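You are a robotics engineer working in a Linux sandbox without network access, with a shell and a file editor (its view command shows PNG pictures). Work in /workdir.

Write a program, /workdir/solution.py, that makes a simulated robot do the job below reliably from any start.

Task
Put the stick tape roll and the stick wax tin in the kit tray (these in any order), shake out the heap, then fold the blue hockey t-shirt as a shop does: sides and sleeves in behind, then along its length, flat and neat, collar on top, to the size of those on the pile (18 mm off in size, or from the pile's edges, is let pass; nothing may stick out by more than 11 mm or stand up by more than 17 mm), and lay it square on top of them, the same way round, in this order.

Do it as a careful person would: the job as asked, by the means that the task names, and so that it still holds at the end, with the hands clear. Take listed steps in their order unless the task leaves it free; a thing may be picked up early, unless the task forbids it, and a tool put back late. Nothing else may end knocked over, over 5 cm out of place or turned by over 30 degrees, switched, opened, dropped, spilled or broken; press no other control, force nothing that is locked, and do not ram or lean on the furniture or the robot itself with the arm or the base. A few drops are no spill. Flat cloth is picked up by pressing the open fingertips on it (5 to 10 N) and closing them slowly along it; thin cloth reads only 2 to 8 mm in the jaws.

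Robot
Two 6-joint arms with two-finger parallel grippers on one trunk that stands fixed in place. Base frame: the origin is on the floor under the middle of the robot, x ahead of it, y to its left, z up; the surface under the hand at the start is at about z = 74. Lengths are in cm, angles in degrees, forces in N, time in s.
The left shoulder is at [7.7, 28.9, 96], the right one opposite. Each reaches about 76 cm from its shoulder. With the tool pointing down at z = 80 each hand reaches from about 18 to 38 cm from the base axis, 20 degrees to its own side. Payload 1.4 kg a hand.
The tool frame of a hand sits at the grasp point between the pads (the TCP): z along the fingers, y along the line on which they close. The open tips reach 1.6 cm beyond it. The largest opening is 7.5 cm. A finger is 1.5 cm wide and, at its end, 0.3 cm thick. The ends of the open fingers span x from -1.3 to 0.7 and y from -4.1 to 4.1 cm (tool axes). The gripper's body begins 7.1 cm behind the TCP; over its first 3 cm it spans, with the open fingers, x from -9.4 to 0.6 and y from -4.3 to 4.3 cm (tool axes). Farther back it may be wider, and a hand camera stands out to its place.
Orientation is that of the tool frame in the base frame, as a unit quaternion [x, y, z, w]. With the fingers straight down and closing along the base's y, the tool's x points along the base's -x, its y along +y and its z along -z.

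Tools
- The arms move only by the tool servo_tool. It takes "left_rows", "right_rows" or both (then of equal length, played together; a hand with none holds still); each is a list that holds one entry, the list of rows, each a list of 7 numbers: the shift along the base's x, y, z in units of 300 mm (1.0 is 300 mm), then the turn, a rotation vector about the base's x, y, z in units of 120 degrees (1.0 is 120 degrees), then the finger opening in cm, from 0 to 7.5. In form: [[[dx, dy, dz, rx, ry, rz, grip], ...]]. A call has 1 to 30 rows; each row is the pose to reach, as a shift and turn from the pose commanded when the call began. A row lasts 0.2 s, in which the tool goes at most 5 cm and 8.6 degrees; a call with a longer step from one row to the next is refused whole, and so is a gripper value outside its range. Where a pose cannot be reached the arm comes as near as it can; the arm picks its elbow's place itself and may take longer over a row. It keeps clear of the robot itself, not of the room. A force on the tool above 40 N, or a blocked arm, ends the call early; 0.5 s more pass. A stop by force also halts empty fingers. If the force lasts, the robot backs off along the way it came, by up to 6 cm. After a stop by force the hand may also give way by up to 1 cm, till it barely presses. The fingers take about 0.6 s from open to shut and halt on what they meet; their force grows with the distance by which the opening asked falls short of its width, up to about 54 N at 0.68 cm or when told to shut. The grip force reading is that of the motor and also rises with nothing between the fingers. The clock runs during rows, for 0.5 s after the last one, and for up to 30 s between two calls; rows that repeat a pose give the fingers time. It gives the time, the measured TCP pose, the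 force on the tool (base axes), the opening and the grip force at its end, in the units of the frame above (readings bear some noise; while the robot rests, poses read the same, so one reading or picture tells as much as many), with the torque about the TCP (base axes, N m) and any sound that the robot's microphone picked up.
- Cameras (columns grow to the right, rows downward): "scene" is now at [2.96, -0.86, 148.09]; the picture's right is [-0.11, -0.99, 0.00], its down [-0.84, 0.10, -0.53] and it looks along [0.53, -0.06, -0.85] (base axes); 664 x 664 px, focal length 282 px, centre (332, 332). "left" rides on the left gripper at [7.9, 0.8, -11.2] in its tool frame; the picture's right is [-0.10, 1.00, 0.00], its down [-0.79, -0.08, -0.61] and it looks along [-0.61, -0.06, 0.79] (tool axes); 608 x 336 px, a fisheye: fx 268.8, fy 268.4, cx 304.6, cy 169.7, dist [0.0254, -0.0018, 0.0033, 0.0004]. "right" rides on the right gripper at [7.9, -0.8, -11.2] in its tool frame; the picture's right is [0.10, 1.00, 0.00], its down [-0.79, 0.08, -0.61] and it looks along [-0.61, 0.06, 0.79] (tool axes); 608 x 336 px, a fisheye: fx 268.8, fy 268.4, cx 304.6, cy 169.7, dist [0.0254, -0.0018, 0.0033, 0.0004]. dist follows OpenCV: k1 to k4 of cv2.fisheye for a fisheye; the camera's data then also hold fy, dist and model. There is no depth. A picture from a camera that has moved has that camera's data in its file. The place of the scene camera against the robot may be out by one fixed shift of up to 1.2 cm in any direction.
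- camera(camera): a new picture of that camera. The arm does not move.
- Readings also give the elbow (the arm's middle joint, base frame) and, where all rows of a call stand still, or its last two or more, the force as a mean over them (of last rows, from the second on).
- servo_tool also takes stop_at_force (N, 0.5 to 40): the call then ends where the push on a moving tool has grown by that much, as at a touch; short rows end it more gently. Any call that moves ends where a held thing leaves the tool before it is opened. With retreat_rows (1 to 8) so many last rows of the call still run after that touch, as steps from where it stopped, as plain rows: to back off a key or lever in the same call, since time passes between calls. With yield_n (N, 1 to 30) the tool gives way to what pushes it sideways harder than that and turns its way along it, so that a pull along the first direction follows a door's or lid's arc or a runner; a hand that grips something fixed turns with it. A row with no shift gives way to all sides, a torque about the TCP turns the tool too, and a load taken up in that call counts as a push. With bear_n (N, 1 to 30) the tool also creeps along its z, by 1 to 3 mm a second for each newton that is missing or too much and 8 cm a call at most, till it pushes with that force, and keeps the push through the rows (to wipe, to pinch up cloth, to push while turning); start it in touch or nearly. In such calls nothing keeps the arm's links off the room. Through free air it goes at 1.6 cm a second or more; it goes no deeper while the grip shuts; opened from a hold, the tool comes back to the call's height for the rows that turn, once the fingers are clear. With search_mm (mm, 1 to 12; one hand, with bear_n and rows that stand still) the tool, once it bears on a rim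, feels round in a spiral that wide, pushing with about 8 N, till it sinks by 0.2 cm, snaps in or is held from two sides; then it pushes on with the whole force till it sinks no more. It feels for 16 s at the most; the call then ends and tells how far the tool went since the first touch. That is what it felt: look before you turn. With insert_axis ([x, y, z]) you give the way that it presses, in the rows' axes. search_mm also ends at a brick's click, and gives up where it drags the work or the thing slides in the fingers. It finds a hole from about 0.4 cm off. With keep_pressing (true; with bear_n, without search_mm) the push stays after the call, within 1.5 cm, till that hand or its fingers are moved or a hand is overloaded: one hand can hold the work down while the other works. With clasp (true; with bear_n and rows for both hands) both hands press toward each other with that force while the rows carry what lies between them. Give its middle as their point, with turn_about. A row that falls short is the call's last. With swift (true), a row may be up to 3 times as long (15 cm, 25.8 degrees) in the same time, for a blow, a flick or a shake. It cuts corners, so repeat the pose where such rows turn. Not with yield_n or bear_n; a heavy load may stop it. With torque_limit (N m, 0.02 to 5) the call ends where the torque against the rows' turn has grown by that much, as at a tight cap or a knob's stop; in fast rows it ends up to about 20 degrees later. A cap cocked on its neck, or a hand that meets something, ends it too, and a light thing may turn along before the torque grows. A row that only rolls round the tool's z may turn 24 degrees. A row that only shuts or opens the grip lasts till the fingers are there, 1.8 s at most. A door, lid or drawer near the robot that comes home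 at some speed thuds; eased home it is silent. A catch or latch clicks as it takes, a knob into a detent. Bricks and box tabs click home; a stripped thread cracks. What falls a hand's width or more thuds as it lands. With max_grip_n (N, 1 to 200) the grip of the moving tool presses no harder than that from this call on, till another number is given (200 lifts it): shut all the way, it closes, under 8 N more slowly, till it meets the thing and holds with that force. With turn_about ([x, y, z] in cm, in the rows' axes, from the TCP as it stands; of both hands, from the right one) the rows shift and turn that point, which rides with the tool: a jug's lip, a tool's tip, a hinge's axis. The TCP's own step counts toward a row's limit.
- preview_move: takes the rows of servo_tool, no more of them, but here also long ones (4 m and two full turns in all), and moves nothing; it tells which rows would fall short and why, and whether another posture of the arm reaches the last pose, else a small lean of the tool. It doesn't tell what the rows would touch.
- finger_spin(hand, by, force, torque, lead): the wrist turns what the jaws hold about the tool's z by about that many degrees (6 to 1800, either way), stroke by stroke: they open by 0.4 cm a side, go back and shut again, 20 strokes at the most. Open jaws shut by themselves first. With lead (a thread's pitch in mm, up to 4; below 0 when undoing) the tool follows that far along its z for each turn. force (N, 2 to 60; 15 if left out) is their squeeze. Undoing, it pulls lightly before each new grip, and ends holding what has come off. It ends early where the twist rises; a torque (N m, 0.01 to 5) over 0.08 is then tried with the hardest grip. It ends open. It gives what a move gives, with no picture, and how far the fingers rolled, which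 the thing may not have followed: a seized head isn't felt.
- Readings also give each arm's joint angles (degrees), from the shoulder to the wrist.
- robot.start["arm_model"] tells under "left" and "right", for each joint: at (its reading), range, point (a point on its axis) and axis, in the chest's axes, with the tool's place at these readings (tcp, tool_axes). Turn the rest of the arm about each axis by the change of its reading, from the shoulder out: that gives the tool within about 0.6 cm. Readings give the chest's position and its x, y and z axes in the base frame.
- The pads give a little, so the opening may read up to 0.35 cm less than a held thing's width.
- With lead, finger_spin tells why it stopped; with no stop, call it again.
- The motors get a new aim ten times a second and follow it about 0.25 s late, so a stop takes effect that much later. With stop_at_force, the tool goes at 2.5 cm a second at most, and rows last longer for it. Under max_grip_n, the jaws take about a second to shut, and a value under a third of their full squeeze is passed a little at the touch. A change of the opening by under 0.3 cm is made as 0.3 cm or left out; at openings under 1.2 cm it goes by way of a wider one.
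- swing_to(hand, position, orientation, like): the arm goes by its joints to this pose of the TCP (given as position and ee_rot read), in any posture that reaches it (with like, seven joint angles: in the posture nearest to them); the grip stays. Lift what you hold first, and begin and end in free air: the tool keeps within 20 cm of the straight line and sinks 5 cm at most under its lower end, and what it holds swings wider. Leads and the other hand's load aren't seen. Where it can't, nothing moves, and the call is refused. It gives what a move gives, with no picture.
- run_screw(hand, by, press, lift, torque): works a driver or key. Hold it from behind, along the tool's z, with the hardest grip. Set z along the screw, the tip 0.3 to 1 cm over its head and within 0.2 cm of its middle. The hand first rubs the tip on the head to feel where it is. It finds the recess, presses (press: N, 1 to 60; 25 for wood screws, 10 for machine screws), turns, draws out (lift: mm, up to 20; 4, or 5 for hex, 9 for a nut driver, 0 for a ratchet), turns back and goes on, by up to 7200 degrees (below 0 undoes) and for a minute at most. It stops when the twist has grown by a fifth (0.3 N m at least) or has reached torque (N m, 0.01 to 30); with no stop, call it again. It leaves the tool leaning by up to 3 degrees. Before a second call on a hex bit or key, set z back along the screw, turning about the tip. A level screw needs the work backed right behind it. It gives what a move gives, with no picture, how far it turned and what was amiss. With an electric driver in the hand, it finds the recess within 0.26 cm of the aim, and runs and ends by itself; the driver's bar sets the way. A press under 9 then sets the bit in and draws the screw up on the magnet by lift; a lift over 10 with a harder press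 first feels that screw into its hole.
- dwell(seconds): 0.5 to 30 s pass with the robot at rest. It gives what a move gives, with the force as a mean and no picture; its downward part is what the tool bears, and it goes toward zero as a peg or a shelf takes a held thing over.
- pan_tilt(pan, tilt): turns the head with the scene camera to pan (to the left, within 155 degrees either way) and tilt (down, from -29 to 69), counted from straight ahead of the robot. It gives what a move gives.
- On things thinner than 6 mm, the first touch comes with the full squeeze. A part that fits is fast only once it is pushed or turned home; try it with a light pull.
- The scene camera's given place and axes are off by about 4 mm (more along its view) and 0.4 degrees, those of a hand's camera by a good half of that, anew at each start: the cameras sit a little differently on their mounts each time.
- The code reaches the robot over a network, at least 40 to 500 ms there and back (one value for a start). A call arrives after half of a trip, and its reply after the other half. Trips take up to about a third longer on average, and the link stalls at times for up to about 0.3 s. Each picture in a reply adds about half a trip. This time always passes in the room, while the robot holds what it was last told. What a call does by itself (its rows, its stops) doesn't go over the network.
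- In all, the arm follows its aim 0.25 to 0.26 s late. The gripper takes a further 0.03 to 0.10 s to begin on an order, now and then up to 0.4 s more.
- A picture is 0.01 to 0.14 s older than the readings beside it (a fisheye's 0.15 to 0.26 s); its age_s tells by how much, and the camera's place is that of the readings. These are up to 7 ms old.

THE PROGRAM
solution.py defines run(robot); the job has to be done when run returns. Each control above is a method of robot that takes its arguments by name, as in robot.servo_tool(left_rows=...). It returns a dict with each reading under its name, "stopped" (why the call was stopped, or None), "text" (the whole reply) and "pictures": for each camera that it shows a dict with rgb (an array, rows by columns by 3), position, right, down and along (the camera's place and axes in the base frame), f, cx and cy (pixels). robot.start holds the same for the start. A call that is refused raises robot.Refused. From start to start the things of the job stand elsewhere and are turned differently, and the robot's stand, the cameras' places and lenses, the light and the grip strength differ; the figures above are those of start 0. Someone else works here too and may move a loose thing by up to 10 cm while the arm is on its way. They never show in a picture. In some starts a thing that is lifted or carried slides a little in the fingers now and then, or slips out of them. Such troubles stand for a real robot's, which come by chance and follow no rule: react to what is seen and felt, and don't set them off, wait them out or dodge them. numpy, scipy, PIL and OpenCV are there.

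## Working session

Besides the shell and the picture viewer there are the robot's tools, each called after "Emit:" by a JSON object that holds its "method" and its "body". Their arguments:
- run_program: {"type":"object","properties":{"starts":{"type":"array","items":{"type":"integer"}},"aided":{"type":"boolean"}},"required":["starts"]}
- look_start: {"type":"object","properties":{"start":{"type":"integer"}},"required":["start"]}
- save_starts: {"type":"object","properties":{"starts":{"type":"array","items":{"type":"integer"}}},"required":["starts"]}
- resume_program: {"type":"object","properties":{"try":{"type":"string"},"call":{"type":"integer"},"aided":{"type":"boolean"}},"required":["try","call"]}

Start 0 reads:
clock: 0.0
left_position: [31.37, 11.5, 98.44]
left_ee_rot: [0.004, 1.0, -0.005, 0.002]
left_ft_force: [-0.4, -0.5, -0.8]
left_moment: [0.01, -0.02, 0.01]
left_width: 7.5
left_grasp_force: 0.0
left_joint angles: [31.7, 16.8, 0.0, 84.1, 78.5, 89.6, 31.2]
left_elbow: [14.21, 24.89, 121.31]
right_position: [31.01, -12.83, 99.77]
right_ee_rot: [-0.003, 1.0, 0.0, 0.004]
right_ft_force: [-0.4, -0.4, 0.9]
right_moment: [-0.01, -0.01, 0.02]
right_width: 7.5
right_grasp_force: 0.1
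right_joint angles: [30.5, 14.9, 0.0, 83.5, 81.1, 90.2, 30.0]
right_elbow: [13.6, -25.5, 121.49]
chest position: [-0.0, -0.01, 96.02]
chest axes: [[1.0, -0.0004, 0.0], [0.0004, 1.0, 0.0], [0.0, 0.0, 1.0]]
head pan, tilt: [-6.5, 57.8]
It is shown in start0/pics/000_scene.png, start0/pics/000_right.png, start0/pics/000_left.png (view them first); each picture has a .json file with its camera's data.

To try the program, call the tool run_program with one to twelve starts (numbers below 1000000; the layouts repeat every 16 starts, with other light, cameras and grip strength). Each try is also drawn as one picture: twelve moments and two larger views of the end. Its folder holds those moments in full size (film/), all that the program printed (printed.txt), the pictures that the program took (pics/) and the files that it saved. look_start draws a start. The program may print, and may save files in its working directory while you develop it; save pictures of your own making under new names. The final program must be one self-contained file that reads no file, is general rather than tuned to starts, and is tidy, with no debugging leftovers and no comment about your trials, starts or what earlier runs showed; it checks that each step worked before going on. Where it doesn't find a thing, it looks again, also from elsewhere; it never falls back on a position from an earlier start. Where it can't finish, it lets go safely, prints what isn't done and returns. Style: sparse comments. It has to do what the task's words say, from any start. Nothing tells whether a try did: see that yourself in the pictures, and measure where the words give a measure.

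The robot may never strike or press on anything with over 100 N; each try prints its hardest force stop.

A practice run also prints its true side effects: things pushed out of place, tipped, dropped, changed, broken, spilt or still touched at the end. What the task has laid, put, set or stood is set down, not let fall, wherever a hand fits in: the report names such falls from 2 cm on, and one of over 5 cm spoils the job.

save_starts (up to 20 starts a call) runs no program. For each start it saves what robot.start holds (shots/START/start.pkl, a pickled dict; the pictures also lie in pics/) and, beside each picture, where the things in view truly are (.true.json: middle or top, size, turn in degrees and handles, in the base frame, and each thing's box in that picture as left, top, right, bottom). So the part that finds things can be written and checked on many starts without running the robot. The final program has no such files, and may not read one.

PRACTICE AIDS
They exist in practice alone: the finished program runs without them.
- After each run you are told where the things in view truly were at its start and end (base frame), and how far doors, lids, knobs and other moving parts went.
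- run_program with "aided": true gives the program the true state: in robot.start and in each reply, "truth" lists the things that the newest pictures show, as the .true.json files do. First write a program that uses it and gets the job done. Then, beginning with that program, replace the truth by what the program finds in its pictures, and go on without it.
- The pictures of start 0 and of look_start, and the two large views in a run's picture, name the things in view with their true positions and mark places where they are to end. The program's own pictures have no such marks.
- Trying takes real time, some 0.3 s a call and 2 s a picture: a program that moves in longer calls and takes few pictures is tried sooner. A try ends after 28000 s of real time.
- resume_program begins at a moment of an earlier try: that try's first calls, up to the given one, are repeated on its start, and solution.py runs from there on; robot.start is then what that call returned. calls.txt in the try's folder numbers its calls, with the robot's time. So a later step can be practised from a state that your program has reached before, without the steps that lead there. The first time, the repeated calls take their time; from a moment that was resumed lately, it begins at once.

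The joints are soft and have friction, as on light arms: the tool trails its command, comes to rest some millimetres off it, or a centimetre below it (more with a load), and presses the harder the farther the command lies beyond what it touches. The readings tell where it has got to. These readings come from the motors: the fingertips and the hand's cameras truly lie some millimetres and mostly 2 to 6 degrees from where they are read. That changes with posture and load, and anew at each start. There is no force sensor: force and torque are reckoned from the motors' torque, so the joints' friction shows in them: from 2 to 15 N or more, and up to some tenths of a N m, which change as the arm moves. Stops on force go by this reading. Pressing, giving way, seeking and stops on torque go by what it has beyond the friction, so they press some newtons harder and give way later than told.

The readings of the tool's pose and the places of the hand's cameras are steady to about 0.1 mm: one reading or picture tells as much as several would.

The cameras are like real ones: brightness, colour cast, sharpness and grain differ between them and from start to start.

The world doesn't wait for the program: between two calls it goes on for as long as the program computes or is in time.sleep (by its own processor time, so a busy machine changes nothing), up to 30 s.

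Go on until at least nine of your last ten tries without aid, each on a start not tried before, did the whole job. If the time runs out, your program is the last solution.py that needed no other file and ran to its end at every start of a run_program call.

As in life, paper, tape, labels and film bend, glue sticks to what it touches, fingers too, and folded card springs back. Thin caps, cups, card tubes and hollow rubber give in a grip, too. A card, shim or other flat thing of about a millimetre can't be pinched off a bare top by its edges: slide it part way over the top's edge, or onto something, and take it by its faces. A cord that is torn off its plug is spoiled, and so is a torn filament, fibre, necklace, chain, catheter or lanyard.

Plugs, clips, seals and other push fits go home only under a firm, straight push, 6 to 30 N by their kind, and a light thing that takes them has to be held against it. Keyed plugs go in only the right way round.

```bash
cd /workdir; ls -laR . | head -50; cat start0/pics/*.json; nproc; free -g; python3 -V; pip list 2>/dev/null
```

```text
.:
total 16
drwxr-xr-x  4 agent agent 4096 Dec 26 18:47 .
drwxr-xr-x 22 root  root  4096 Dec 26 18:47 ..
drwxr-xr-x  2 agent agent 4096 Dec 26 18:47 pics
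drwxr-xr-x  3 agent agent 4096 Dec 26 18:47 start0

./pics:
total 8
drwxr-xr-x 2 agent agent 4096 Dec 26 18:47 .
drwxr-xr-x 4 agent agent 4096 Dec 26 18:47 ..

./start0:
total 12
drwxr-xr-x 3 agent agent 4096 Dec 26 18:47 .
drwxr-xr-x 4 agent agent 4096 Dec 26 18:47 ..
drwxr-xr-x 2 agent agent 4096 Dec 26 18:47 pics

./start0/pics:
total 1104
drwxr-xr-x 2 agent agent   4096 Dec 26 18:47 .
drwxr-xr-x 3 agent agent   4096 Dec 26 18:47 ..
-rw-r--r-- 1 agent agent    273 Jan  1  1970 000_left.json
-rw-r--r-- 1 agent agent 251473 Jan  1  1970 000_left.png
-rw-r--r-- 1 agent agent    273 Jan  1  1970 000_right.json
-rw-r--r-- 1 agent agent 251975 Jan  1  1970 000_right.png
-rw-r--r-- 1 agent agent    196 Jan  1  1970 000_scene.json
-rw-r--r-- 1 agent agent 598857 Jan  1  1970 000_scene.png
{"position": [23.32, 12.5, 109.62], "right": [0.1057, 0.9944, -0.0089], "down": [0.7833, -0.0777, 0.6167], "along": [0.6125, -0.0722, -0.7872], "f": 268.8, "cx": 304.6, "cy": 169.7, "fy": 268.4, "dist": [0.0254, -0.0018, 0.0033, 0.0004], "model": "fisheye", "age_s": 0.204}{"position": [22.97, -13.67, 110.84], "right": [-0.1051, 0.9944, 0.0006], "down": [0.7808, 0.0822, 0.6192], "along": [0.6158, 0.0656, -0.7852], "f": 268.8, "cx": 304.6, "cy": 169.7, "fy": 268.4, "dist": [0.0254, -0.0018, 0.0033, 0.0004], "model": "fisheye", "age_s": 0.231}{"position": [2.96, -0.86, 148.09], "right": [-0.1129, -0.9936, 0.0], "down": [-0.8411, 0.0956, -0.5323], "along": [0.5289, -0.0601, -0.8466], "f": 282.1, "cx": 332.0, "cy": 332.0, "age_s": 0.022}2
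               total        used        free      shared  buff/cache   available
Mem:               3           0           3           0           0           3
Swap:              0           0           0
Python 3.13.15
```

View /workdir/start0/pics/000_scene.png

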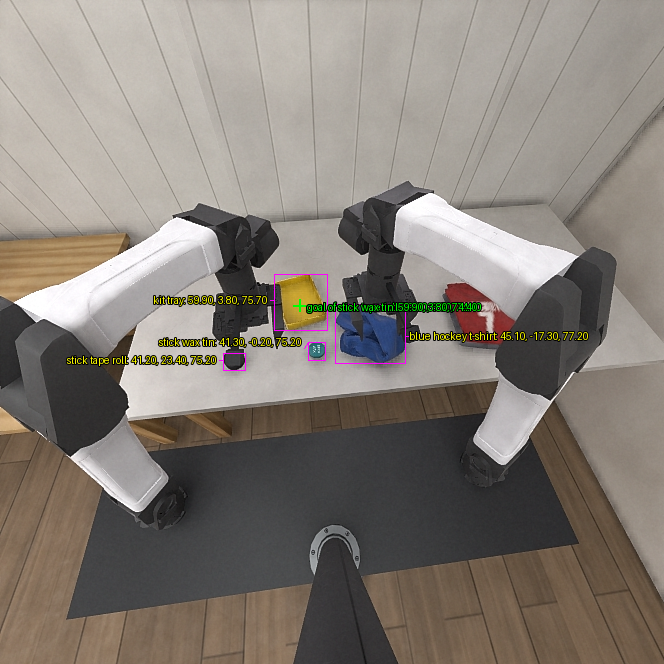

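View /workdir/start0/pics/000_right.png

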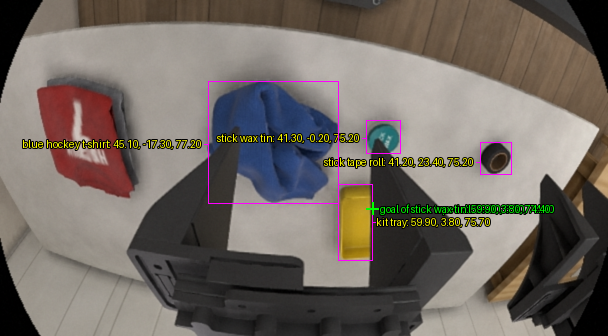

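View /workdir/start0/pics/000_left.png

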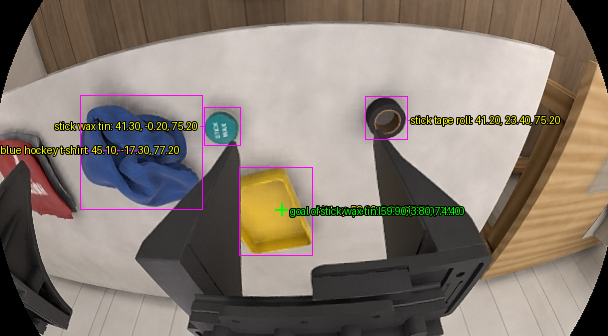

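Emit:
{"method": "save_starts", "body": {"starts": [0,1,2,3,4,5,6,7,8,9,10,11,12,13,14,15]}}

```text
shots/0: start.pkl, pics/000_scene.true.json, pics/000_right.true.json, pics/000_left.true.json
shots/1: start.pkl, pics/000_scene.true.json, pics/000_right.true.json, pics/000_left.true.json
shots/2: start.pkl, pics/000_scene.true.json, pics/000_right.true.json, pics/000_left.true.json
shots/3: start.pkl, pics/000_scene.true.json, pics/000_right.true.json, pics/000_left.true.json
shots/4: start.pkl, pics/000_scene.true.json, pics/000_right.true.json, pics/000_left.true.json
shots/5: start.pkl, pics/000_scene.true.json, pics/000_right.true.json, pics/000_left.true.json
shots/6: start.pkl, pics/000_scene.true.json, pics/000_right.true.json, pics/000_left.true.json
shots/7: start.pkl, pics/000_scene.true.json, pics/000_right.true.json, pics/000_left.true.json
shots/8: start.pkl, pics/000_scene.true.json, pics/000_right.true.json, pics/000_left.true.json
shots/9: start.pkl, pics/000_scene.true.json, pics/000_right.true.json, pics/000_left.true.json
shots/10: start.pkl, pics/000_scene.true.json, pics/000_right.true.json, pics/000_left.true.json
shots/11: start.pkl, pics/000_scene.true.json, pics/000_right.true.json, pics/000_left.true.json
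shots/12: start.pkl, pics/000_scene.true.json, pics/000_right.true.json, pics/000_left.true.json
shots/13: start.pkl, pics/000_scene.true.json, pics/000_right.true.json, pics/000_left.true.json
shots/14: start.pkl, pics/000_scene.true.json, pics/000_right.true.json, pics/000_left.true.json
shots/15: start.pkl, pics/000_scene.true.json, pics/000_right.true.json, pics/000_left.true.json
```

```bash
cd /workdir; python3 -c "
import numpy, scipy, cv2, PIL; print(numpy.__version__, scipy.__version__, cv2.__version__, PIL.__version__)
import importlib
for m in ['matplotlib','skimage','sklearn','torch','mujoco','numba']:
    try: importlib.import_module(m); print(m,'ok')
    except Exception as e: print(m,'no')
"; which gcc g++ cc
```

```text
2.3.5 1.16.1 4.12.0 12.3.0
matplotlib no
skimage no
sklearn no
torch no
mujoco ok
numba nowhich: no gcc in (/usr/local/sbin:/usr/local/bin:/usr/sbin:/usr/bin:/sbin:/bin)
which: no g++ in (/usr/local/sbin:/usr/local/bin:/usr/sbin:/usr/bin:/sbin:/bin)
which: no cc in (/usr/local/sbin:/usr/local/bin:/usr/sbin:/usr/bin:/sbin:/bin)
```

```bash
cd /workdir; ls shots/0 shots/0/pics; cat shots/0/pics/000_scene.true.json; echo; python3 -c "
import pickle, numpy as np
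s=pickle.load(open('shots/0/start.pkl','rb'))
for k,v in s.items():
    if k=='pictures':
        for c,p in v.items(): print(c,{a:(b if a!='rgb' else b.shape) for a,b in p.items()})
    else: print(k,':',v)
"
python3 - <<E
import json
for i in range(16):
    print(i)
    d=json.load(open(f'shots/{i}/pics/000_scene.true.json'))
    print(json.dumps(d)[:1500])
E
```

```text
shots/0:
pics
start.pkl

shots/0/pics:
000_left.json
000_left.png
000_left.true.json
000_right.json
000_right.png
000_right.true.json
000_scene.json
000_scene.png
000_scene.true.json
{"time_s": 0.0, "things": [{"name": "stick tape roll", "centre": [41.2, 23.4, 75.2], "size": [5.7, 5.7, 2.5], "yaw": -72.0, "tilt": 0, "foot_top_z": [74.0, 76.5], "box": [223, 353, 245, 370]}, {"name": "tray", "top": [59.9, 3.8, 74.4], "size": [12.4, 17.4], "yaw": -76.0}, {"name": "stick wax tin", "centre": [41.3, -0.2, 75.2], "size": [5.0, 5.0, 2.5], "yaw": 177.0, "tilt": 0, "foot_top_z": [74.0, 76.5], "box": [308, 342, 325, 360]}, {"name": "blue hockey t-shirt", "centre": [45.1, -17.3, 77.2], "corners": [[48.3, -27.4, 74.9], [56.1, -8.7, 74.4], [41.5, -7.2, 74.8], [34.2, -19.0, 79.8]], "top_z": 83.4, "own_corners": [[42.8, -23.3, 74.1], [45.5, -16.2, 74.1], [55.3, -11.0, 74.1], [50.6, -23.6, 74.1]], "lies_open": 0.18, "neck": [56.7, -14.8, 74.3], "box": [335, 304, 405, 363]}, {"name": "kit tray", "centre": [59.9, 3.8, 75.7], "size": [13.0, 18.0, 3.5], "yaw": -76.0, "tilt": 0, "foot_top_z": [74.0, 77.5], "box": [274, 274, 327, 330]}]}
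stopped : None
text : clock: 0.0
left_position: [31.37, 11.5, 98.44]
left_ee_rot: [0.004, 1.0, -0.005, 0.002]
left_ft_force: [-0.4, -0.5, -0.8]
left_moment: [0.01, -0.02, 0.01]
left_width: 7.5
left_grasp_force: 0.0
left_joint angles: [31.7, 16.8, 0.0, 84.1, 78.5, 89.6, 31.2]
left_elbow: [14.21, 24.89, 121.31]
right_position: [31.01, -12.83, 99.77]
right_ee_rot: [-0.003, 1.0, 0.0, 0.004]
right_ft_force: [-0.4, -0.4, 0.9]
right_moment: [-0.01, -0.01, 0.02]
right_width: 7.5
right_grasp_force: 0.1
right_joint angles: [30.5, 14.9, 0.0, 83.5, 81.1, 90.2, 30.0]
right_elbow: [13.6, -25.5, 121.49]
chest position: [-0.0, -0.01, 96.02]
chest axes: [[1.0, -0.0004, 0.0], [0.0004, 1.0, 0.0], [0.0, 0.0, 1.0]]
head pan, tilt: [-6.5, 57.8]
clock : 0.0
left_position : [31.37, 11.5, 98.44]
left_ee_rot : [0.004, 1.0, -0.005, 0.002]
left_ft_force : [-0.4, -0.5, -0.8]
left_moment : [0.01, -0.02, 0.01]
left_width : 7.5
left_grasp_force : 0.0
left_joint angles : [31.7, 16.8, 0.0, 84.1, 78.5, 89.6, 31.2]
left_elbow : [14.21, 24.89, 121.31]
right_position : [31.01, -12.83, 99.77]
right_ee_rot : [-0.003, 1.0, 0.0, 0.004]
right_ft_force : [-0.4, -0.4, 0.9]
right_moment : [-0.01, -0.01, 0.02]
right_width : 7.5
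right_grasp_force : 0.1
right_joint angles : [30.5, 14.9, 0.0, 83.5, 81.1, 90.2, 30.0]
right_elbow : [13.6, -25.5, 121.49]
chest position : [-0.0, -0.01, 96.02]
chest axes : [[1.0, -0.0004, 0.0], [0.0004, 1.0, 0.0], [0.0, 0.0, 1.0]]
head pan, tilt : [-6.5, 57.8]
scene {'position': array([  2.96,  -0.86, 148.09]), 'right': array([-0.1129, -0.9936,  0.    ]), 'down': array([-0.8411,  0.0956, -0.5323]), 'along': array([ 0.5289, -0.0601, -0.8466]), 'f': 282.1, 'cx': 332.0, 'cy': 332.0, 'age_s': 0.022, 'rgb': (664, 664, 3)}
right {'position': array([ 22.97, -13.67, 110.84]), 'right': array([-1.051e-01,  9.944e-01,  6.000e-04]), 'down': array([0.7808, 0.0822, 0.6192]), 'along': array([ 0.6158,  0.0656, -0.7852]), 'f': 268.8, 'cx': 304.6, 'cy': 169.7, 'fy': 268.4, 'dist': array([ 0.0254, -0.0018,  0.0033,  0.0004]), 'model': 'fisheye', 'age_s': 0.231, 'rgb': (336, 608, 3)}
left {'position': array([ 23.32,  12.5 , 109.62]), 'right': array([ 0.1057,  0.9944, -0.0089]), 'down': array([ 0.7833, -0.0777,  0.6167]), 'along': array([ 0.6125, -0.0722, -0.7872]), 'f': 268.8, 'cx': 304.6, 'cy': 169.7, 'fy': 268.4, 'dist': array([ 0.0254, -0.0018,  0.0033,  0.0004]), 'model': 'fisheye', 'age_s': 0.204, 'rgb': (336, 608, 3)}
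arm_model : {'left': {'at': [31.69, 16.84, 0.0, 84.12, 78.53, 89.59, 31.22], 'range': [[-148.0, 173.0], [-88.0, 118.0], [0.0, 0.0], [2.0, 175.0], [-88.0, 88.0], [2.0, 178.0], [-118.0, 118.0]], 'point': [[6.0, 30.0, -4.09], [7.7, 28.95, 0.0], [7.7, 28.95, 0.0], [14.21, 24.93, 25.27], [35.65, 11.7, 26.5], [39.07, 9.59, 19.13], [35.72, 11.63, 15.57]], 'axis': [[0.0, 0.0, -1.0], [0.5253, 0.8509, 0.0], [0.0, 0.0, 0.0], [0.5253, 0.8509, 0.0], [0.5253, 0.8509, 0.0], [0.8509, -0.5252, 0.0088], [-0.0037, 0.0107, 0.9999]], 'slides': [False, False, False, False, False, False, False], 'tcp': [31.37, 11.52, 2.45], 'tool_axes': [[-1.0, 0.0082, -0.0038], [0.0082, 0.9999, -0.0107], [0.0037, -0.0107, -0.9999]]}, 'right': {'at': [30.46, 14.91, 0.0, 83.55, 81.11, 90.22, 30.03], 'range': [[-148.0, 173.0], [-88.0, 118.0], [0.0, 0.0], [2.0, 175.0], [-88.0, 88.0], [2.0, 178.0], [-118.0, 118.0]], 'point': [[6.0, -30.0, -4.09], [7.72, -28.98, 0.0], [7.72, -28.98, 0.0], [13.58, -25.54, 25.51], [35.23, -12.8, 27.84], [38.68, -10.78, 20.47], [35.31, -12.78, 16.91]], 'axis': [[0.0, 0.0, 1.0], [-0.507, 0.8619, 0.0], [0.0, 0.0, 0.0], [-0.507, 0.8619, 0.0], [-0.507, 0.8619, 0.0], [-0.8619, -0.507, -0.0074], [0.0083, 0.0005, -1.0]], 'slides': [False, False, False, False, False, False, False], 'tcp': [31.01, -12.8, 3.77], 'tool_axes': [[-0.9999, -0.0075, -0.0083], [-0.0075, 1.0, 0.0004], [0.0083, 0.0005, -1.0]]}}
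0
{"time_s": 0.0, "things": [{"name": "stick tape roll", "centre": [41.2, 23.4, 75.2], "size": [5.7, 5.7, 2.5], "yaw": -72.0, "tilt": 0, "foot_top_z": [74.0, 76.5], "box": [223, 353, 245, 370]}, {"name": "tray", "top": [59.9, 3.8, 74.4], "size": [12.4, 17.4], "yaw": -76.0}, {"name": "stick wax tin", "centre": [41.3, -0.2, 75.2], "size": [5.0, 5.0, 2.5], "yaw": 177.0, "tilt": 0, "foot_top_z": [74.0, 76.5], "box": [308, 342, 325, 360]}, {"name": "blue hockey t-shirt", "centre": [45.1, -17.3, 77.2], "corners": [[48.3, -27.4, 74.9], [56.1, -8.7, 74.4], [41.5, -7.2, 74.8], [34.2, -19.0, 79.8]], "top_z": 83.4, "own_corners": [[42.8, -23.3, 74.1], [45.5, -16.2, 74.1], [55.3, -11.0, 74.1], [50.6, -23.6, 74.1]], "lies_open": 0.18, "neck": [56.7, -14.8, 74.3], "box": [335, 304, 405, 363]}, {"name": "kit tray", "centre": [59.9, 3.8, 75.7], "size": [13.0, 18.0, 3.5], "yaw": -76.0, "tilt": 0, "foot_top_z": [74.0, 77.5], "box": [274, 274, 327, 330]}]}
1
{"time_s": 0.0, "things": [{"name": "stick tape roll", "centre": [41.0, 16.4, 75.2], "size": [5.7, 5.7, 2.5], "yaw": -103.0, "tilt": 0, "foot_top_z": [74.0, 76.5], "box": [203, 318, 226, 340]}, {"name": "tray", "top": [61.0, 10.6, 74.4], "size": [12.4, 17.4], "yaw": -61.0}, {"name": "stick wax tin", "centre": [39.8, 4.1, 75.2], "size": [5.0, 5.0, 2.5], "yaw": -100.0, "tilt": 0, "foot_top_z": [74.0, 76.5], "box": [248, 308, 268, 326]}, {"name": "blue hockey t-shirt", "centre": [52.4, -29.2, 74.2], "corners": [[26.3, -47.3, 74.2], [64.9, -56.7, 74.3], [65.2, -1.9, 74.3], [26.5, -10.8, 74.3]], "top_z": 74.7, "own_corners": [[26.3, -47.3, 74.2], [26.5, -10.8, 74.3], [65.2, -1.9, 74.3], [64.9, -56.7, 74.3]], "lies_open": 1.0, "neck": [74.8, -29.4, 74.2], "box": [253, 195, 437, 340]}]}
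2
{"time_s": 0.0, "things": [{"name": "stick tape roll", "centre": [30.1, 26.8, 75.2], "size": [5.7, 5.7, 2.5], "yaw": -71.0, "tilt": 0, "foot_top_z": [74.0, 76.5], "box": [190, 362, 216, 386]}, {"name": "tray", "top": [46.3, 19.0, 74.4], "size": [12.4, 17.4], "yaw": -109.0}, {"name": "stick wax tin", "centre": [28.3, 17.9, 75.2], "size": [5.0, 5.0, 2.5], "yaw": 87.0, "tilt": 0, "foot_top_z": [74.0, 76.5], "box": [228, 365, 250, 386]}, {"name": "blue hockey t-shirt", "centre": [48.8, -18.3, 74.2], "corners": [[22.8, -36.6, 74.2], [61.5, -45.7, 74.3], [61.4, 9.1, 74.3], [22.8, -0.1, 74.2]], "top_z": 74.7, "own_corners": [[22.8, -36.6, 74.2], [22.8, -0.1, 74.2], [61.4, 9.1, 74.3], [61.5, -45.7, 74.3]], "lies_open": 1.0, "neck": [71.2, -18.3, 74.2], "box": [264, 239, 452, 387]}, {"name": "kit tray", "centre": [46.3, 19.0, 75.7], "size": [13.0, 18.0, 3.5], "yaw": -109.0, "tilt": 0, "foot_top_z": [74.0, 77.5], "box": [198, 282, 264, 348]}]}
3
{"time_s": 0.0, "things": [{"name": "stick tape roll", "centre": [32.9, 15.5, 75.2], "size": [5.7, 5.7, 2.5], "yaw": 45.0, "tilt": 0, "foot_top_z": [74.0, 76.5], "box": [223, 367, 248, 390]}, {"name": "tray", "top": [59.5, 16.4, 74.4], "size": [12.4, 17.4], "yaw": -57.0}, {"name": "stick wax tin", "centre": [42.6, 18.5, 75.2], "size": [5.0, 5.0, 2.5], "yaw": -119.0, "tilt": 0, "foot_top_z": [74.0, 76.5], "box": [209, 339, 230, 359]}, {"name": "blue hockey t-shirt", "centre": [54.3, -22.3, 74.2], "corners": [[28.0, -40.1, 74.2], [66.5, -50.0, 74.3], [67.5, 4.9, 74.3], [28.7, -3.6, 74.3]], "top_z": 74.7, "own_corners": [[28.0, -40.1, 74.2], [28.7, -3.6, 74.3], [67.5, 4.9, 74.3], [66.5, -50.0, 74.3]], "lies_open": 1.0, "neck": [76.7, -22.7, 74.2], "box": [254, 239, 439, 374]}, {"name": "kit tray", "centre": [59.5, 16.4, 75.7], "size": [13.0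, 18.0, 3.5], "yaw": -57.0, "tilt": 0, "foot_top_z": [74.0, 77.5], "box": [207, 274, 256, 329]}]}
4
{"time_s": 0.0, "things": [{"name": "stick tape roll", "centre": [44.8, 32.4, 75.2], "size": [5.7, 5.7, 2.5], "yaw": -88.0, "tilt": 0, "foot_top_z": [74.0, 76.5], "box": [187, 292, 209, 312]}, {"name": "tray", "top": [53.6, 17.0, 74.4], "size": [12.4, 17.4], "yaw": -104.0}, {"name": "stick wax tin", "centre": [27.9, 17.0, 75.2], "size": [5.0, 5.0, 2.5], "yaw": -88.0, "tilt": 0, "foot_top_z": [74.0, 76.5], "box": [241, 338, 261, 357]}, {"name": "blue hockey t-shirt", "centre": [52.2, -19.3, 74.2], "corners": [[64.1, -47.1, 74.3], [65.6, 7.8, 74.3], [26.7, -0.4, 74.3], [25.7, -36.9, 74.2]], "top_z": 74.7, "own_corners": [[25.7, -36.9, 74.2], [26.7, -0.4, 74.3], [65.6, 7.8, 74.3], [64.1, -47.1, 74.3]], "lies_open": 1.0, "neck": [74.6, -19.9, 74.2], "box": [273, 213, 435, 344]}, {"name": "kit tray", "centre": [53.6, 17.0, 75.7], "size": [13.0, 18.0, 3.5], "yaw": -104.0, "tilt": 0, "foot_top_z": [74.0, 77.5], "box": [219, 243, 273, 299]}]}
5
{"time_s": 0.0, "things": [{"name": "stick tape roll", "centre": [50.2, 4.6, 75.2], "size": [5.7, 5.7, 2.5], "yaw": -80.0, "tilt": 0, "foot_top_z": [74.0, 76.5], "box": [278, 296, 297, 315]}, {"name": "tray", "top": [68.7, 3.3, 74.4], "size": [12.4, 17.4], "yaw": -120.0}, {"name": "stick wax tin", "centre": [43.4, -5.6, 75.2], "size": [5.0, 5.0, 2.5], "yaw": -56.0, "tilt": 0, "foot_top_z": [74.0, 76.5], "box": [314, 310, 330, 327]}, {"name": "blue hockey t-shirt", "centre": [45.8, -26.0, 77.0], "corners": [[44.2, -36.5, 75.2], [56.8, -30.3, 74.6], [46.4, -16.0, 74.9], [37.1, -15.9, 75.4]], "top_z": 82.8, "own_corners": [[38.2, -23.5, 74.2], [44.6, -28.8, 74.5], [44.1, -34.5, 74.1], [40.8, -16.8, 74.1]], "lies_open": 0.18, "neck": [55.5, -29.0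, 74.9], "box": [351, 286, 410, 332]}]}
6
{"time_s": 0.0, "things": [{"name": "stick tape roll", "centre": [49.2, 11.0, 75.2], "size": [5.7, 5.7, 2.5], "yaw": -88.0, "tilt": 0, "foot_top_z": [74.0, 76.5], "box": [227, 370, 250, 392]}, {"name": "tray", "top": [64.3, 14.0, 74.4], "size": [12.4, 17.4], "yaw": -81.0}, {"name": "stick wax tin", "centre": [37.7, -5.5, 75.2], "size": [5.0, 5.0, 2.5], "yaw": -18.0, "tilt": 0, "foot_top_z": [74.0, 76.5], "box": [298, 393, 318, 415]}, {"name": "blue hockey t-shirt", "centre": [46.7, -19.1, 77.2], "corners": [[44.5, -32.9, 74.4], [56.2, -23.9, 74.8], [53.3, -10.4, 79.7], [37.4, -14.0, 74.9]], "top_z": 83.4, "own_corners": [[44.2, -13.2, 74.1], [47.1, -20.2, 74.1], [43.6, -30.7, 74.1], [38.3, -18.3, 74.1]], "lies_open": 0.18, "neck": [39.9, -28.9, 74.3], "box": [312, 334, 397, 399]}]}
7
{"time_s": 0.0, "things": [{"name": "stick tape roll", "centre": [38.3, 30.4, 75.2], "size": [5.7, 5.7, 2.5], "yaw": -95.0, "tilt": 0, "foot_top_z": [74.0, 76.5], "box": [194, 332, 218, 354]}, {"name": "tray", "top": [56.7, 25.1, 74.4], "size": [12.4, 17.4], "yaw": -120.0}, {"name": "stick wax tin", "centre": [33.3, 20.3, 75.2], "size": [5.0, 5.0, 2.5], "yaw": -127.0, "tilt": 0, "foot_top_z": [74.0, 76.5], "box": [231, 347, 252, 367]}, {"name": "blue hockey t-shirt", "centre": [51.5, -13.6, 74.2], "corners": [[62.8, -41.7, 74.3], [65.5, 13.1, 74.3], [26.5, 5.8, 74.2], [24.7, -30.6, 74.2]], "top_z": 74.7, "own_corners": [[24.7, -30.6, 74.2], [26.5, 5.8, 74.2], [65.5, 13.1, 74.3], [62.8, -41.7, 74.3]], "lies_open": 1.0, "neck": [73.9, -14.7, 74.2], "box": [269, 257, 433, 378]}, {"name": "kit tray", "centre": [56.7, 25.1, 75.7], "size": [13.0, 18.0, 3.5], "yaw": -120.0, "tilt": 0, "foot_top_z": [74.0, 77.5], "box": [202, 257, 263, 318]}]}
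8
{"time_s": 0.0, "things": [{"name": "stick tape roll", "centre": [44.0, 14.1, 75.2], "size": [5.7, 5.7, 2.5], "yaw": -113.0, "tilt": 0, "foot_top_z": [74.0, 76.5], "box": [255, 370, 278, 393]}, {"name": "tray", "top": [62.2, 12.6, 74.4], "size": [12.4, 17.4], "yaw": -129.0}, {"name": "stick wax tin", "centre": [42.2, 5.3, 75.2], "size": [5.0, 5.0, 2.5], "yaw": 72.0, "tilt": 0, "foot_top_z": [74.0, 76.5], "box": [290, 375, 309, 396]}, {"name": "blue hockey t-shirt", "centre": [46.0, -17.9, 77.2], "corners": [[37.8, -25.2, 79.8], [54.2, -24.6, 74.9], [50.6, -4.7, 74.4], [37.5, -11.4, 74.8]], "top_z": 83.4, "own_corners": [[47.3, -24.1, 74.1], [45.8, -16.8, 74.1], [51.1, -7.0, 74.1], [54.0, -20.2, 74.1]], "lies_open": 0.18, "neck": [54.4, -9.5, 74.3], "box": [336, 341, 426, 403]}]}
9
{"time_s": 0.0, "things": [{"name": "stick tape roll", "centre": [30.9, 19.3, 75.2], "size": [5.7, 5.7, 2.5], "yaw": -74.0, "tilt": 0, "foot_top_z": [74.0, 76.5], "box": [213, 362, 239, 387]}, {"name": "tray", "top": [59.4, 25.3, 74.4], "size": [12.4, 17.4], "yaw": -113.0}, {"name": "stick wax tin", "centre": [38.6, 11.0, 75.2], "size": [5.0, 5.0, 2.5], "yaw": -91.0, "tilt": 0, "foot_top_z": [74.0, 76.5], "box": [247, 330, 268, 351]}, {"name": "blue hockey t-shirt", "centre": [51.8, -17.5, 74.2], "corners": [[62.6, -45.7, 74.3], [66.3, 9.0, 74.3], [27.1, 2.5, 74.3], [24.6, -33.9, 74.2]], "top_z": 74.7, "own_corners": [[24.6, -33.9, 74.2], [27.1, 2.5, 74.3], [66.3, 9.0, 74.3], [62.6, -45.7, 74.3]], "lies_open": 1.0, "neck": [74.1, -19.0, 74.2], "box": [256, 225, 439, 378]}, {"name": "kit tray", "centre": [59.4, 25.3, 75.7], "size": [13.0, 18.0, 3.5], "yaw": -113.0, "tilt": 0, "foot_top_z": [74.0, 77.5], "box": [179, 252, 234, 316]}]}
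10
{"time_s": 0.0, "things": [{"name": "stick tape roll", "centre": [42.3, 22.6, 75.2], "size": [5.7, 5.7, 2.5], "yaw": -60.0, "tilt": 0, "foot_top_z": [74.0, 76.5], "box": [238, 328, 258, 347]}, {"name": "tray", "top": [49.9, 2.0, 74.4], "size": [12.4, 17.4], "yaw": -95.0}, {"name": "stick wax tin", "centre": [31.0, -3.3, 75.2], "size": [5.0, 5.0, 2.5], "yaw": 149.0, "tilt": 0, "foot_top_z": [74.0, 76.5], "box": [326, 356, 344, 375]}, {"name": "blue hockey t-shirt", "centre": [42.0, -20.6, 77.0], "corners": [[47.2, -29.2, 74.9], [55.0, -24.0, 75.4], [37.4, -11.1, 75.2], [30.6, -23.4, 74.6]], "top_z": 82.8, "own_corners": [[49.8, -18.4, 74.2], [41.5, -17.7, 74.5], [38.6, -12.7, 74.1], [51.4, -25.4, 74.1]], "lies_open": 0.17, "neck": [32.4, -23.6, 74.9], "box": [357, 294, 418, 364]}, {"name": "kit tray", "centre": [49.9, 2.0, 75.7], "size": [13.0, 18.0, 3.5], "yaw": -95.0, "tilt": 0, "foot_top_z": [74.0, 77.5], "box": [298, 287, 334, 339]}]}
11
{"time_s": 0.0, "things": [{"name": "stick tape roll", "centre": [37.1, 20.5, 75.2], "size": [5.7, 5.7, 2.5], "yaw": 50.0, "tilt": 0, "foot_top_z": [74.0, 76.5], "box": [202, 342, 224, 362]}, {"name": "tray", "top": [56.3, 17.5, 74.4], "size": [12.4, 17.4], "yaw": -108.0}, {"name": "stick wax tin", "centre": [30.3, 7.7, 75.2], "size": [5.0, 5.0, 2.5], "yaw": 60.0, "tilt": 0, "foot_top_z": [74.0, 76.5], "box": [252, 347, 270, 365]}, {"name": "blue hockey t-shirt", "centre": [51.1, -21.8, 74.2], "corners": [[62.9, -49.7, 74.3], [64.6, 5.2, 74.3], [25.7, -2.8, 74.3], [24.6, -39.3, 74.2]], "top_z": 74.7, "own_corners": [[24.6, -39.3, 74.2], [25.7, -2.8, 74.3], [64.6, 5.2, 74.3], [62.9, -49.7, 74.3]], "lies_open": 1.0, "neck": [73.5, -22.5, 74.2], "box": [239, 218, 410, 357]}]}
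12
{"time_s": 0.0, "things": [{"name": "stick tape roll", "centre": [33.7, 25.4, 75.2], "size": [5.7, 5.7, 2.5], "yaw": -117.0, "tilt": 0, "foot_top_z": [74.0, 76.5], "box": [207, 357, 230, 379]}, {"name": "tray", "top": [48.9, 12.5, 74.4], "size": [12.4, 17.4], "yaw": -86.0}, {"name": "stick wax tin", "centre": [34.7, 11.7, 75.2], "size": [5.0, 5.0, 2.5], "yaw": -77.0, "tilt": 0, "foot_top_z": [74.0, 76.5], "box": [258, 347, 277, 366]}, {"name": "blue hockey t-shirt", "centre": [52.2, -17.6, 74.2], "corners": [[63.8, -45.5, 74.3], [66.0, 9.3, 74.3], [27.0, 1.7, 74.3], [25.5, -34.7, 74.2]], "top_z": 74.7, "own_corners": [[25.5, -34.7, 74.2], [27.0, 1.7, 74.3], [66.0, 9.3, 74.3], [63.8, -45.5, 74.3]], "lies_open": 1.0, "neck": [74.6, -18.5, 74.2], "box": [268, 245, 435, 378]}, {"name": "kit tray", "centre": [48.9, 12.5, 75.7], "size": [13.0, 18.0, 3.5], "yaw": -86.0, "tilt": 0, "foot_top_z": [74.0, 77.5], "box": [237, 283, 288, 345]}]}
13
{"time_s": 0.0, "things": [{"name": "stick tape roll", "centre": [35.9, 17.8, 75.2], "size": [5.7, 5.7, 2.5], "yaw": -77.0, "tilt": 0, "foot_top_z": [74.0, 76.5], "box": [261, 375, 282, 397]}, {"name": "tray", "top": [66.7, 11.4, 74.4], "size": [12.4, 17.4], "yaw": -62.0}, {"name": "stick wax tin", "centre": [40.8, 4.1, 75.2], "size": [5.0, 5.0, 2.5], "yaw": -14.0, "tilt": 0, "foot_top_z": [74.0, 76.5], "box": [312, 362, 329, 381]}, {"name": "blue hockey t-shirt", "centre": [46.7, -17.9, 77.2], "corners": [[41.9, -27.8, 79.8], [56.8, -21.1, 74.9], [46.1, -4.0, 74.4], [36.4, -15.1, 74.8]], "top_z": 83.4, "own_corners": [[50.3, -23.2, 74.1], [46.1, -17.0, 74.1], [47.4, -5.9, 74.1], [55.0, -17.0, 74.1]], "lies_open": 0.18, "neck": [51.4, -7.0, 74.3], "box": [348, 329, 434, 389]}, {"name": "kit tray", "centre": [66.7, 11.4, 75.7], "size": [13.0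, 18.0, 3.5], "yaw": -62.0, "tilt": 0, "foot_top_z": [74.0, 77.5], "box": [276, 278, 330, 328]}]}
14
{"time_s": 0.0, "things": [{"name": "stick tape roll", "centre": [34.3, 3.5, 75.2], "size": [5.7, 5.7, 2.5], "yaw": 145.0, "tilt": 0, "foot_top_z": [74.0, 76.5], "box": [268, 363, 288, 383]}, {"name": "tray", "top": [61.2, 6.8, 74.4], "size": [12.4, 17.4], "yaw": -105.0}, {"name": "stick wax tin", "centre": [36.8, -12.4, 75.2], "size": [5.0, 5.0, 2.5], "yaw": -6.0, "tilt": 0, "foot_top_z": [74.0, 76.5], "box": [317, 343, 333, 360]}, {"name": "blue hockey t-shirt", "centre": [46.3, -25.4, 77.0], "corners": [[46.1, -37.2, 74.6], [55.8, -22.5, 74.9], [52.7, -13.7, 75.4], [35.8, -27.5, 75.2]], "top_z": 82.8, "own_corners": [[46.0, -17.4, 74.2], [43.2, -25.2, 74.5], [37.7, -26.7, 74.1], [53.2, -17.5, 74.1]], "lies_open": 0.18, "neck": [46.8, -35.5, 74.9], "box": [315, 290, 386, 343]}, {"name": "kit tray", "centre": [61.2, 6.8, 75.7], "size": [13.0, 18.0, 3.5], "yaw": -105.0, "tilt": 0, "foot_top_z": [74.0, 77.5], "box": [230, 307, 272, 330]}]}
15
{"time_s": 0.0, "things": [{"name": "stick tape roll", "centre": [26.6, -3.1, 75.2], "size": [5.7, 5.7, 2.5], "yaw": -73.0, "tilt": 0, "foot_top_z": [74.0, 76.5], "box": [274, 373, 298, 398]}, {"name": "tray", "top": [44.8, 10.5, 74.4], "size": [12.4, 17.4], "yaw": -86.0}, {"name": "stick wax tin", "centre": [40.5, -6.0, 75.2], "size": [5.0, 5.0, 2.5], "yaw": -55.0, "tilt": 0, "foot_top_z": [74.0, 76.5], "box": [265, 325, 285, 345]}, {"name": "blue hockey t-shirt", "centre": [45.6, -33.6, 74.2], "corners": [[57.3, -61.4, 74.3], [59.3, -6.6, 74.3], [20.3, -14.4, 74.3], [19.0, -50.8, 74.2]], "top_z": 74.7, "own_corners": [[19.0, -50.8, 74.2], [20.3, -14.4, 74.3], [59.3, -6.6, 74.3], [57.3, -61.4, 74.3]], "lies_open": 1.0, "neck": [68.0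, -34.4, 74.2], "box": [253, 226, 442, 388]}, {"name": "kit tray", "centre": [44.8, 10.5, 75.7], "size": [13.0, 18.0, 3.5], "yaw": -86.0, "tilt": 0, "foot_top_z": [74.0, 77.5], "box": [174, 309, 247, 388]}]}
```

```bash
cd /workdir; mkdir -p v; python3 - <<E
from PIL import Image
import pickle
ims=[]
for i in range(16):
    s=pickle.load(open(f'shots/{i}/start.pkl','rb'))
    ims.append(Image.fromarray(s['pictures']['scene']['rgb']).crop((0,130,664,470)))
for k in range(2):
    W=Image.new('RGB',(664*2,340*4))
    for j in range(8): W.paste(ims[k*8+j],((j%2)*664,(j//2)*340))
    W.save(f'v/starts{k}.png')
E
```

```text
(no output)
```

View /workdir/v/starts0.png

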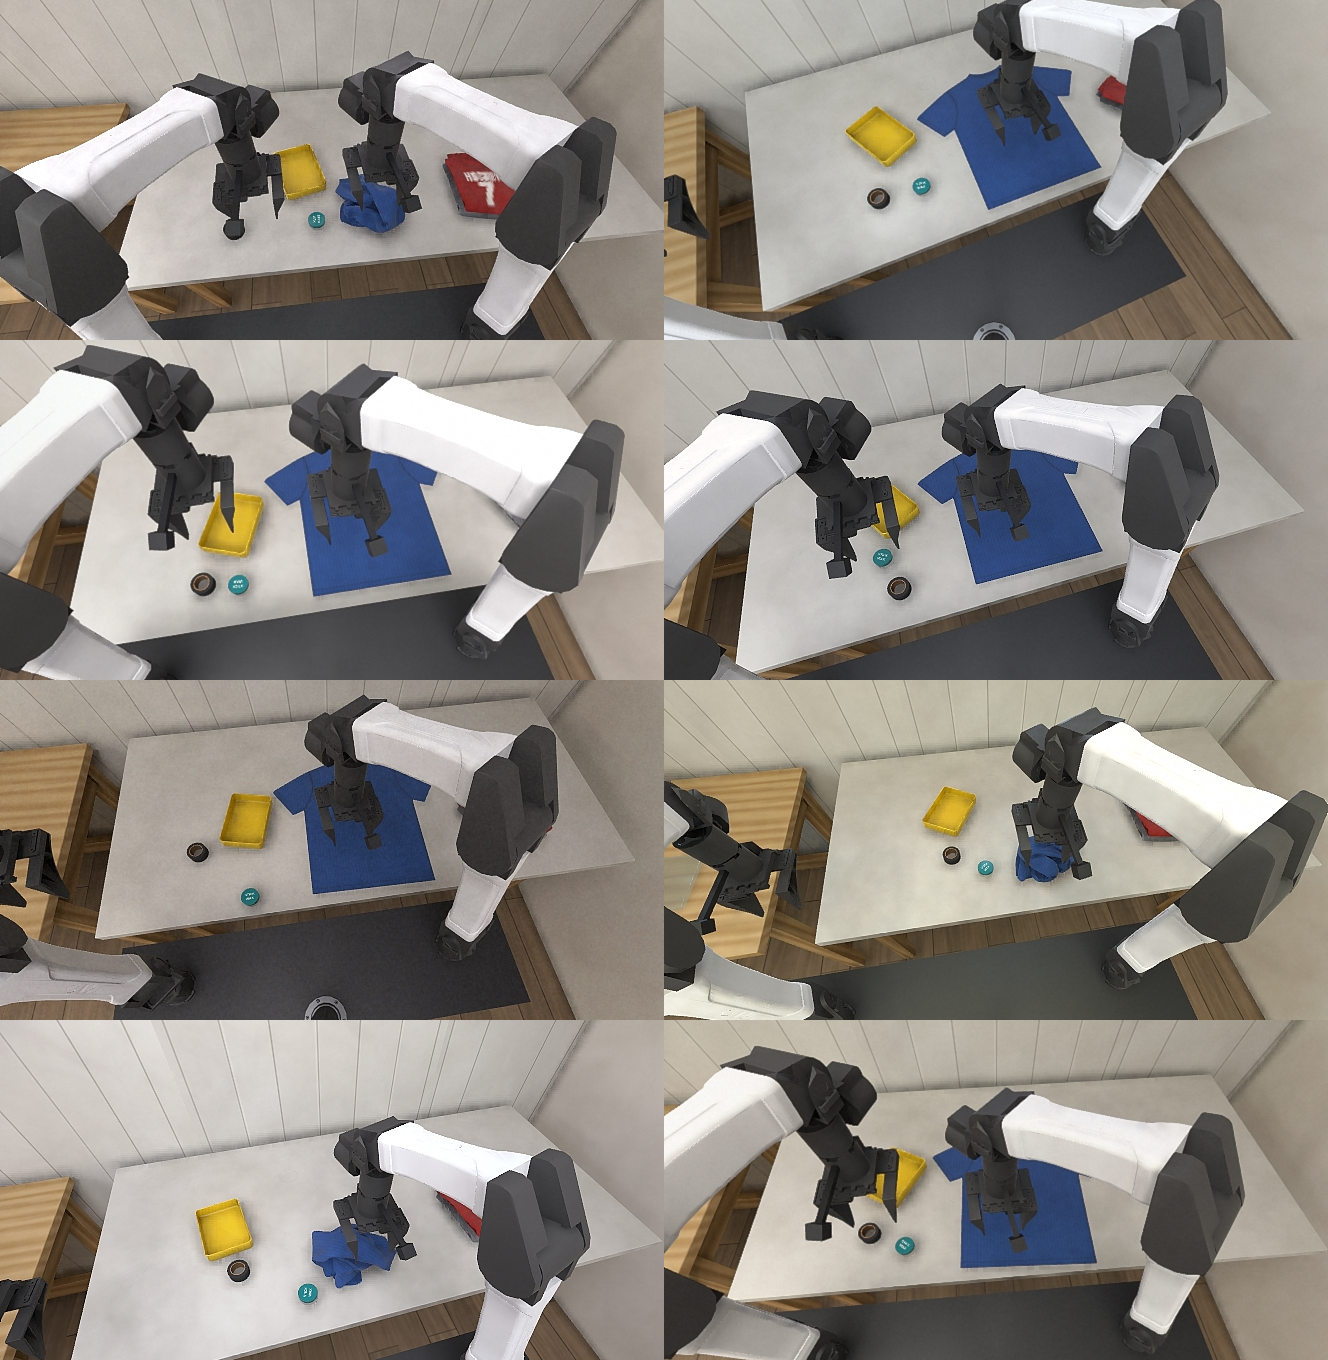

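View /workdir/v/starts1.png

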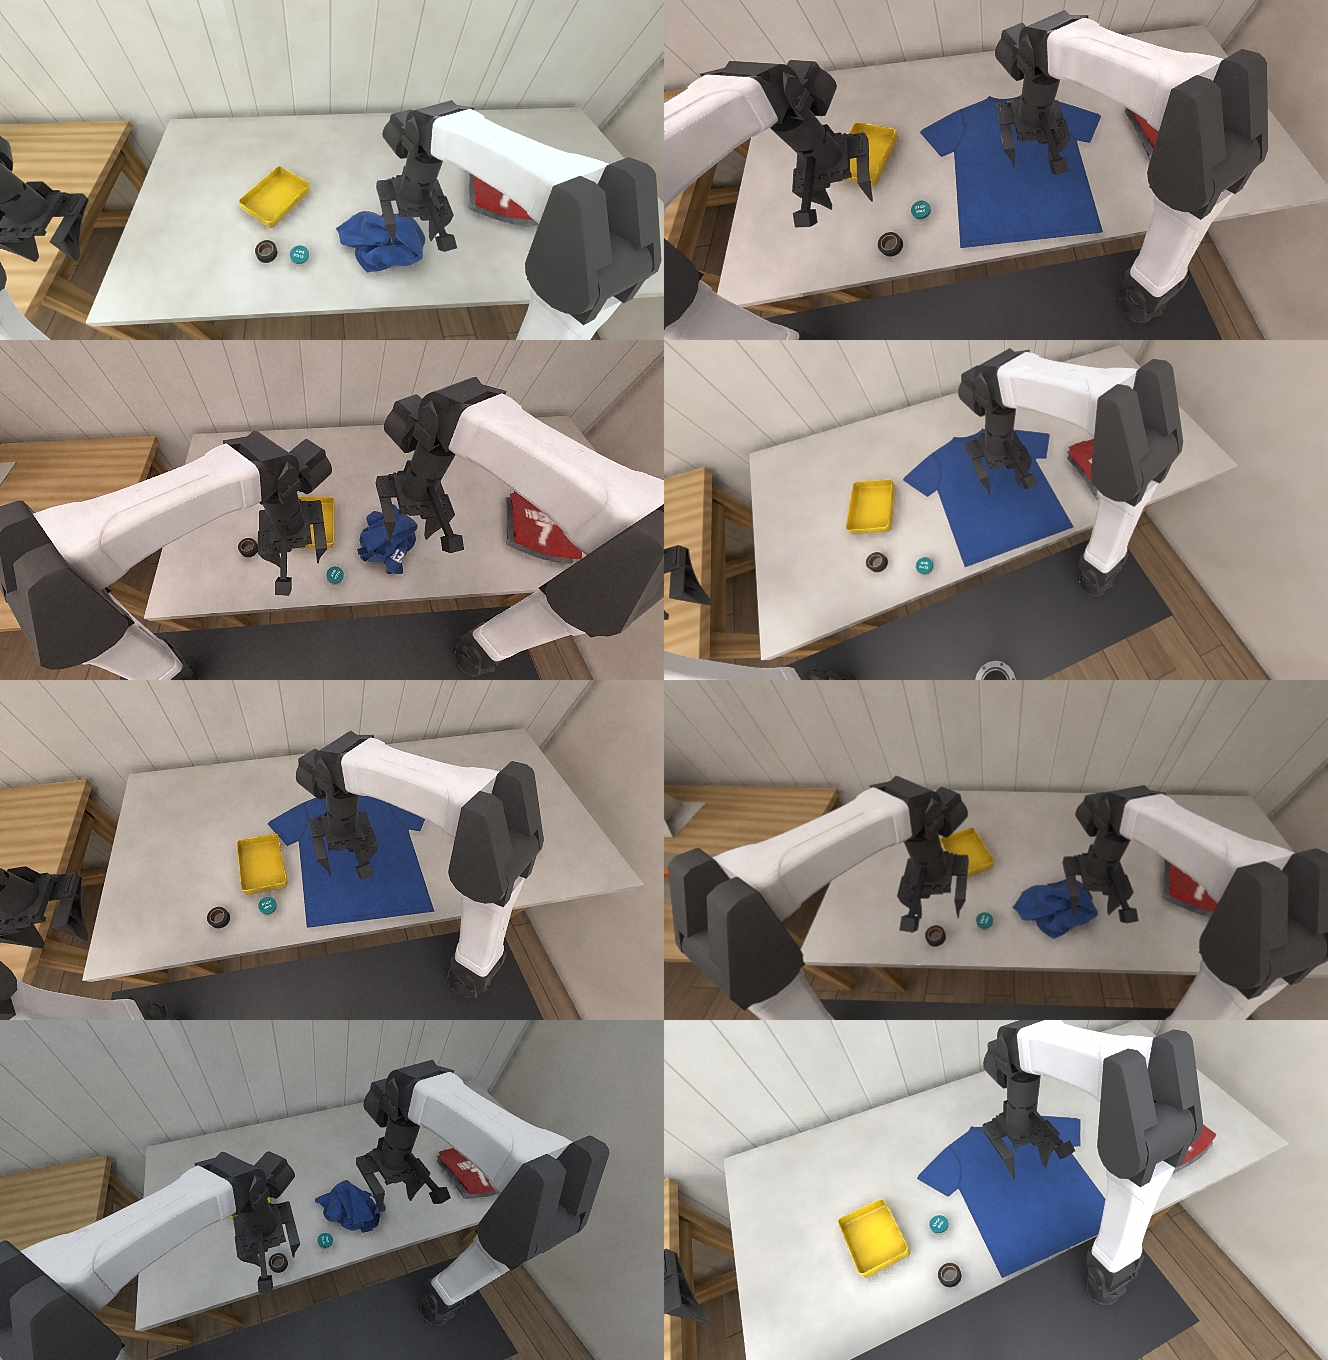

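Emit:
{"method": "look_start", "body": {"start": 1}}

```text
clock: 0.0
left_position: [34.99, 48.89, 95.08]
left_ee_rot: [-0.005, 1.0, 0.004, 0.001]
left_ft_force: [-0.1, -0.3, 0.5]
left_moment: [0.04, 0.0, -0.02]
left_width: 7.5
left_grasp_force: 0.0
left_joint angles: [-29.5, 24.7, 0.0, 81.1, 73.9, 90.4, -28.8]
left_elbow: [17.4, 36.4, 120.0]
right_position: [33.05, -21.67, 95.25]
right_ee_rot: [-0.003, 1.0, 0.003, 0.002]
right_ft_force: [-1.0, -0.6, 0.7]
right_moment: [0.0, -0.01, 0.02]
right_width: 7.5
right_grasp_force: 0.1
right_joint angles: [14.7, 11.6, 0.0, 98.0, 70.1, 89.7, 14.4]
right_elbow: [13.09, -28.11, 121.89]
chest position: [0.0, 0.01, 95.99]
chest axes: [[1.0, -0.0004, 0.0], [0.0004, 1.0, 0.0], [0.0, 0.0, 1.0]]
head pan, tilt: [-21.8, 67.8]
pictures: runs/002_start1/pics/000_scene.png, runs/002_start1/pics/000_right.png, runs/002_start1/pics/000_left.png
```

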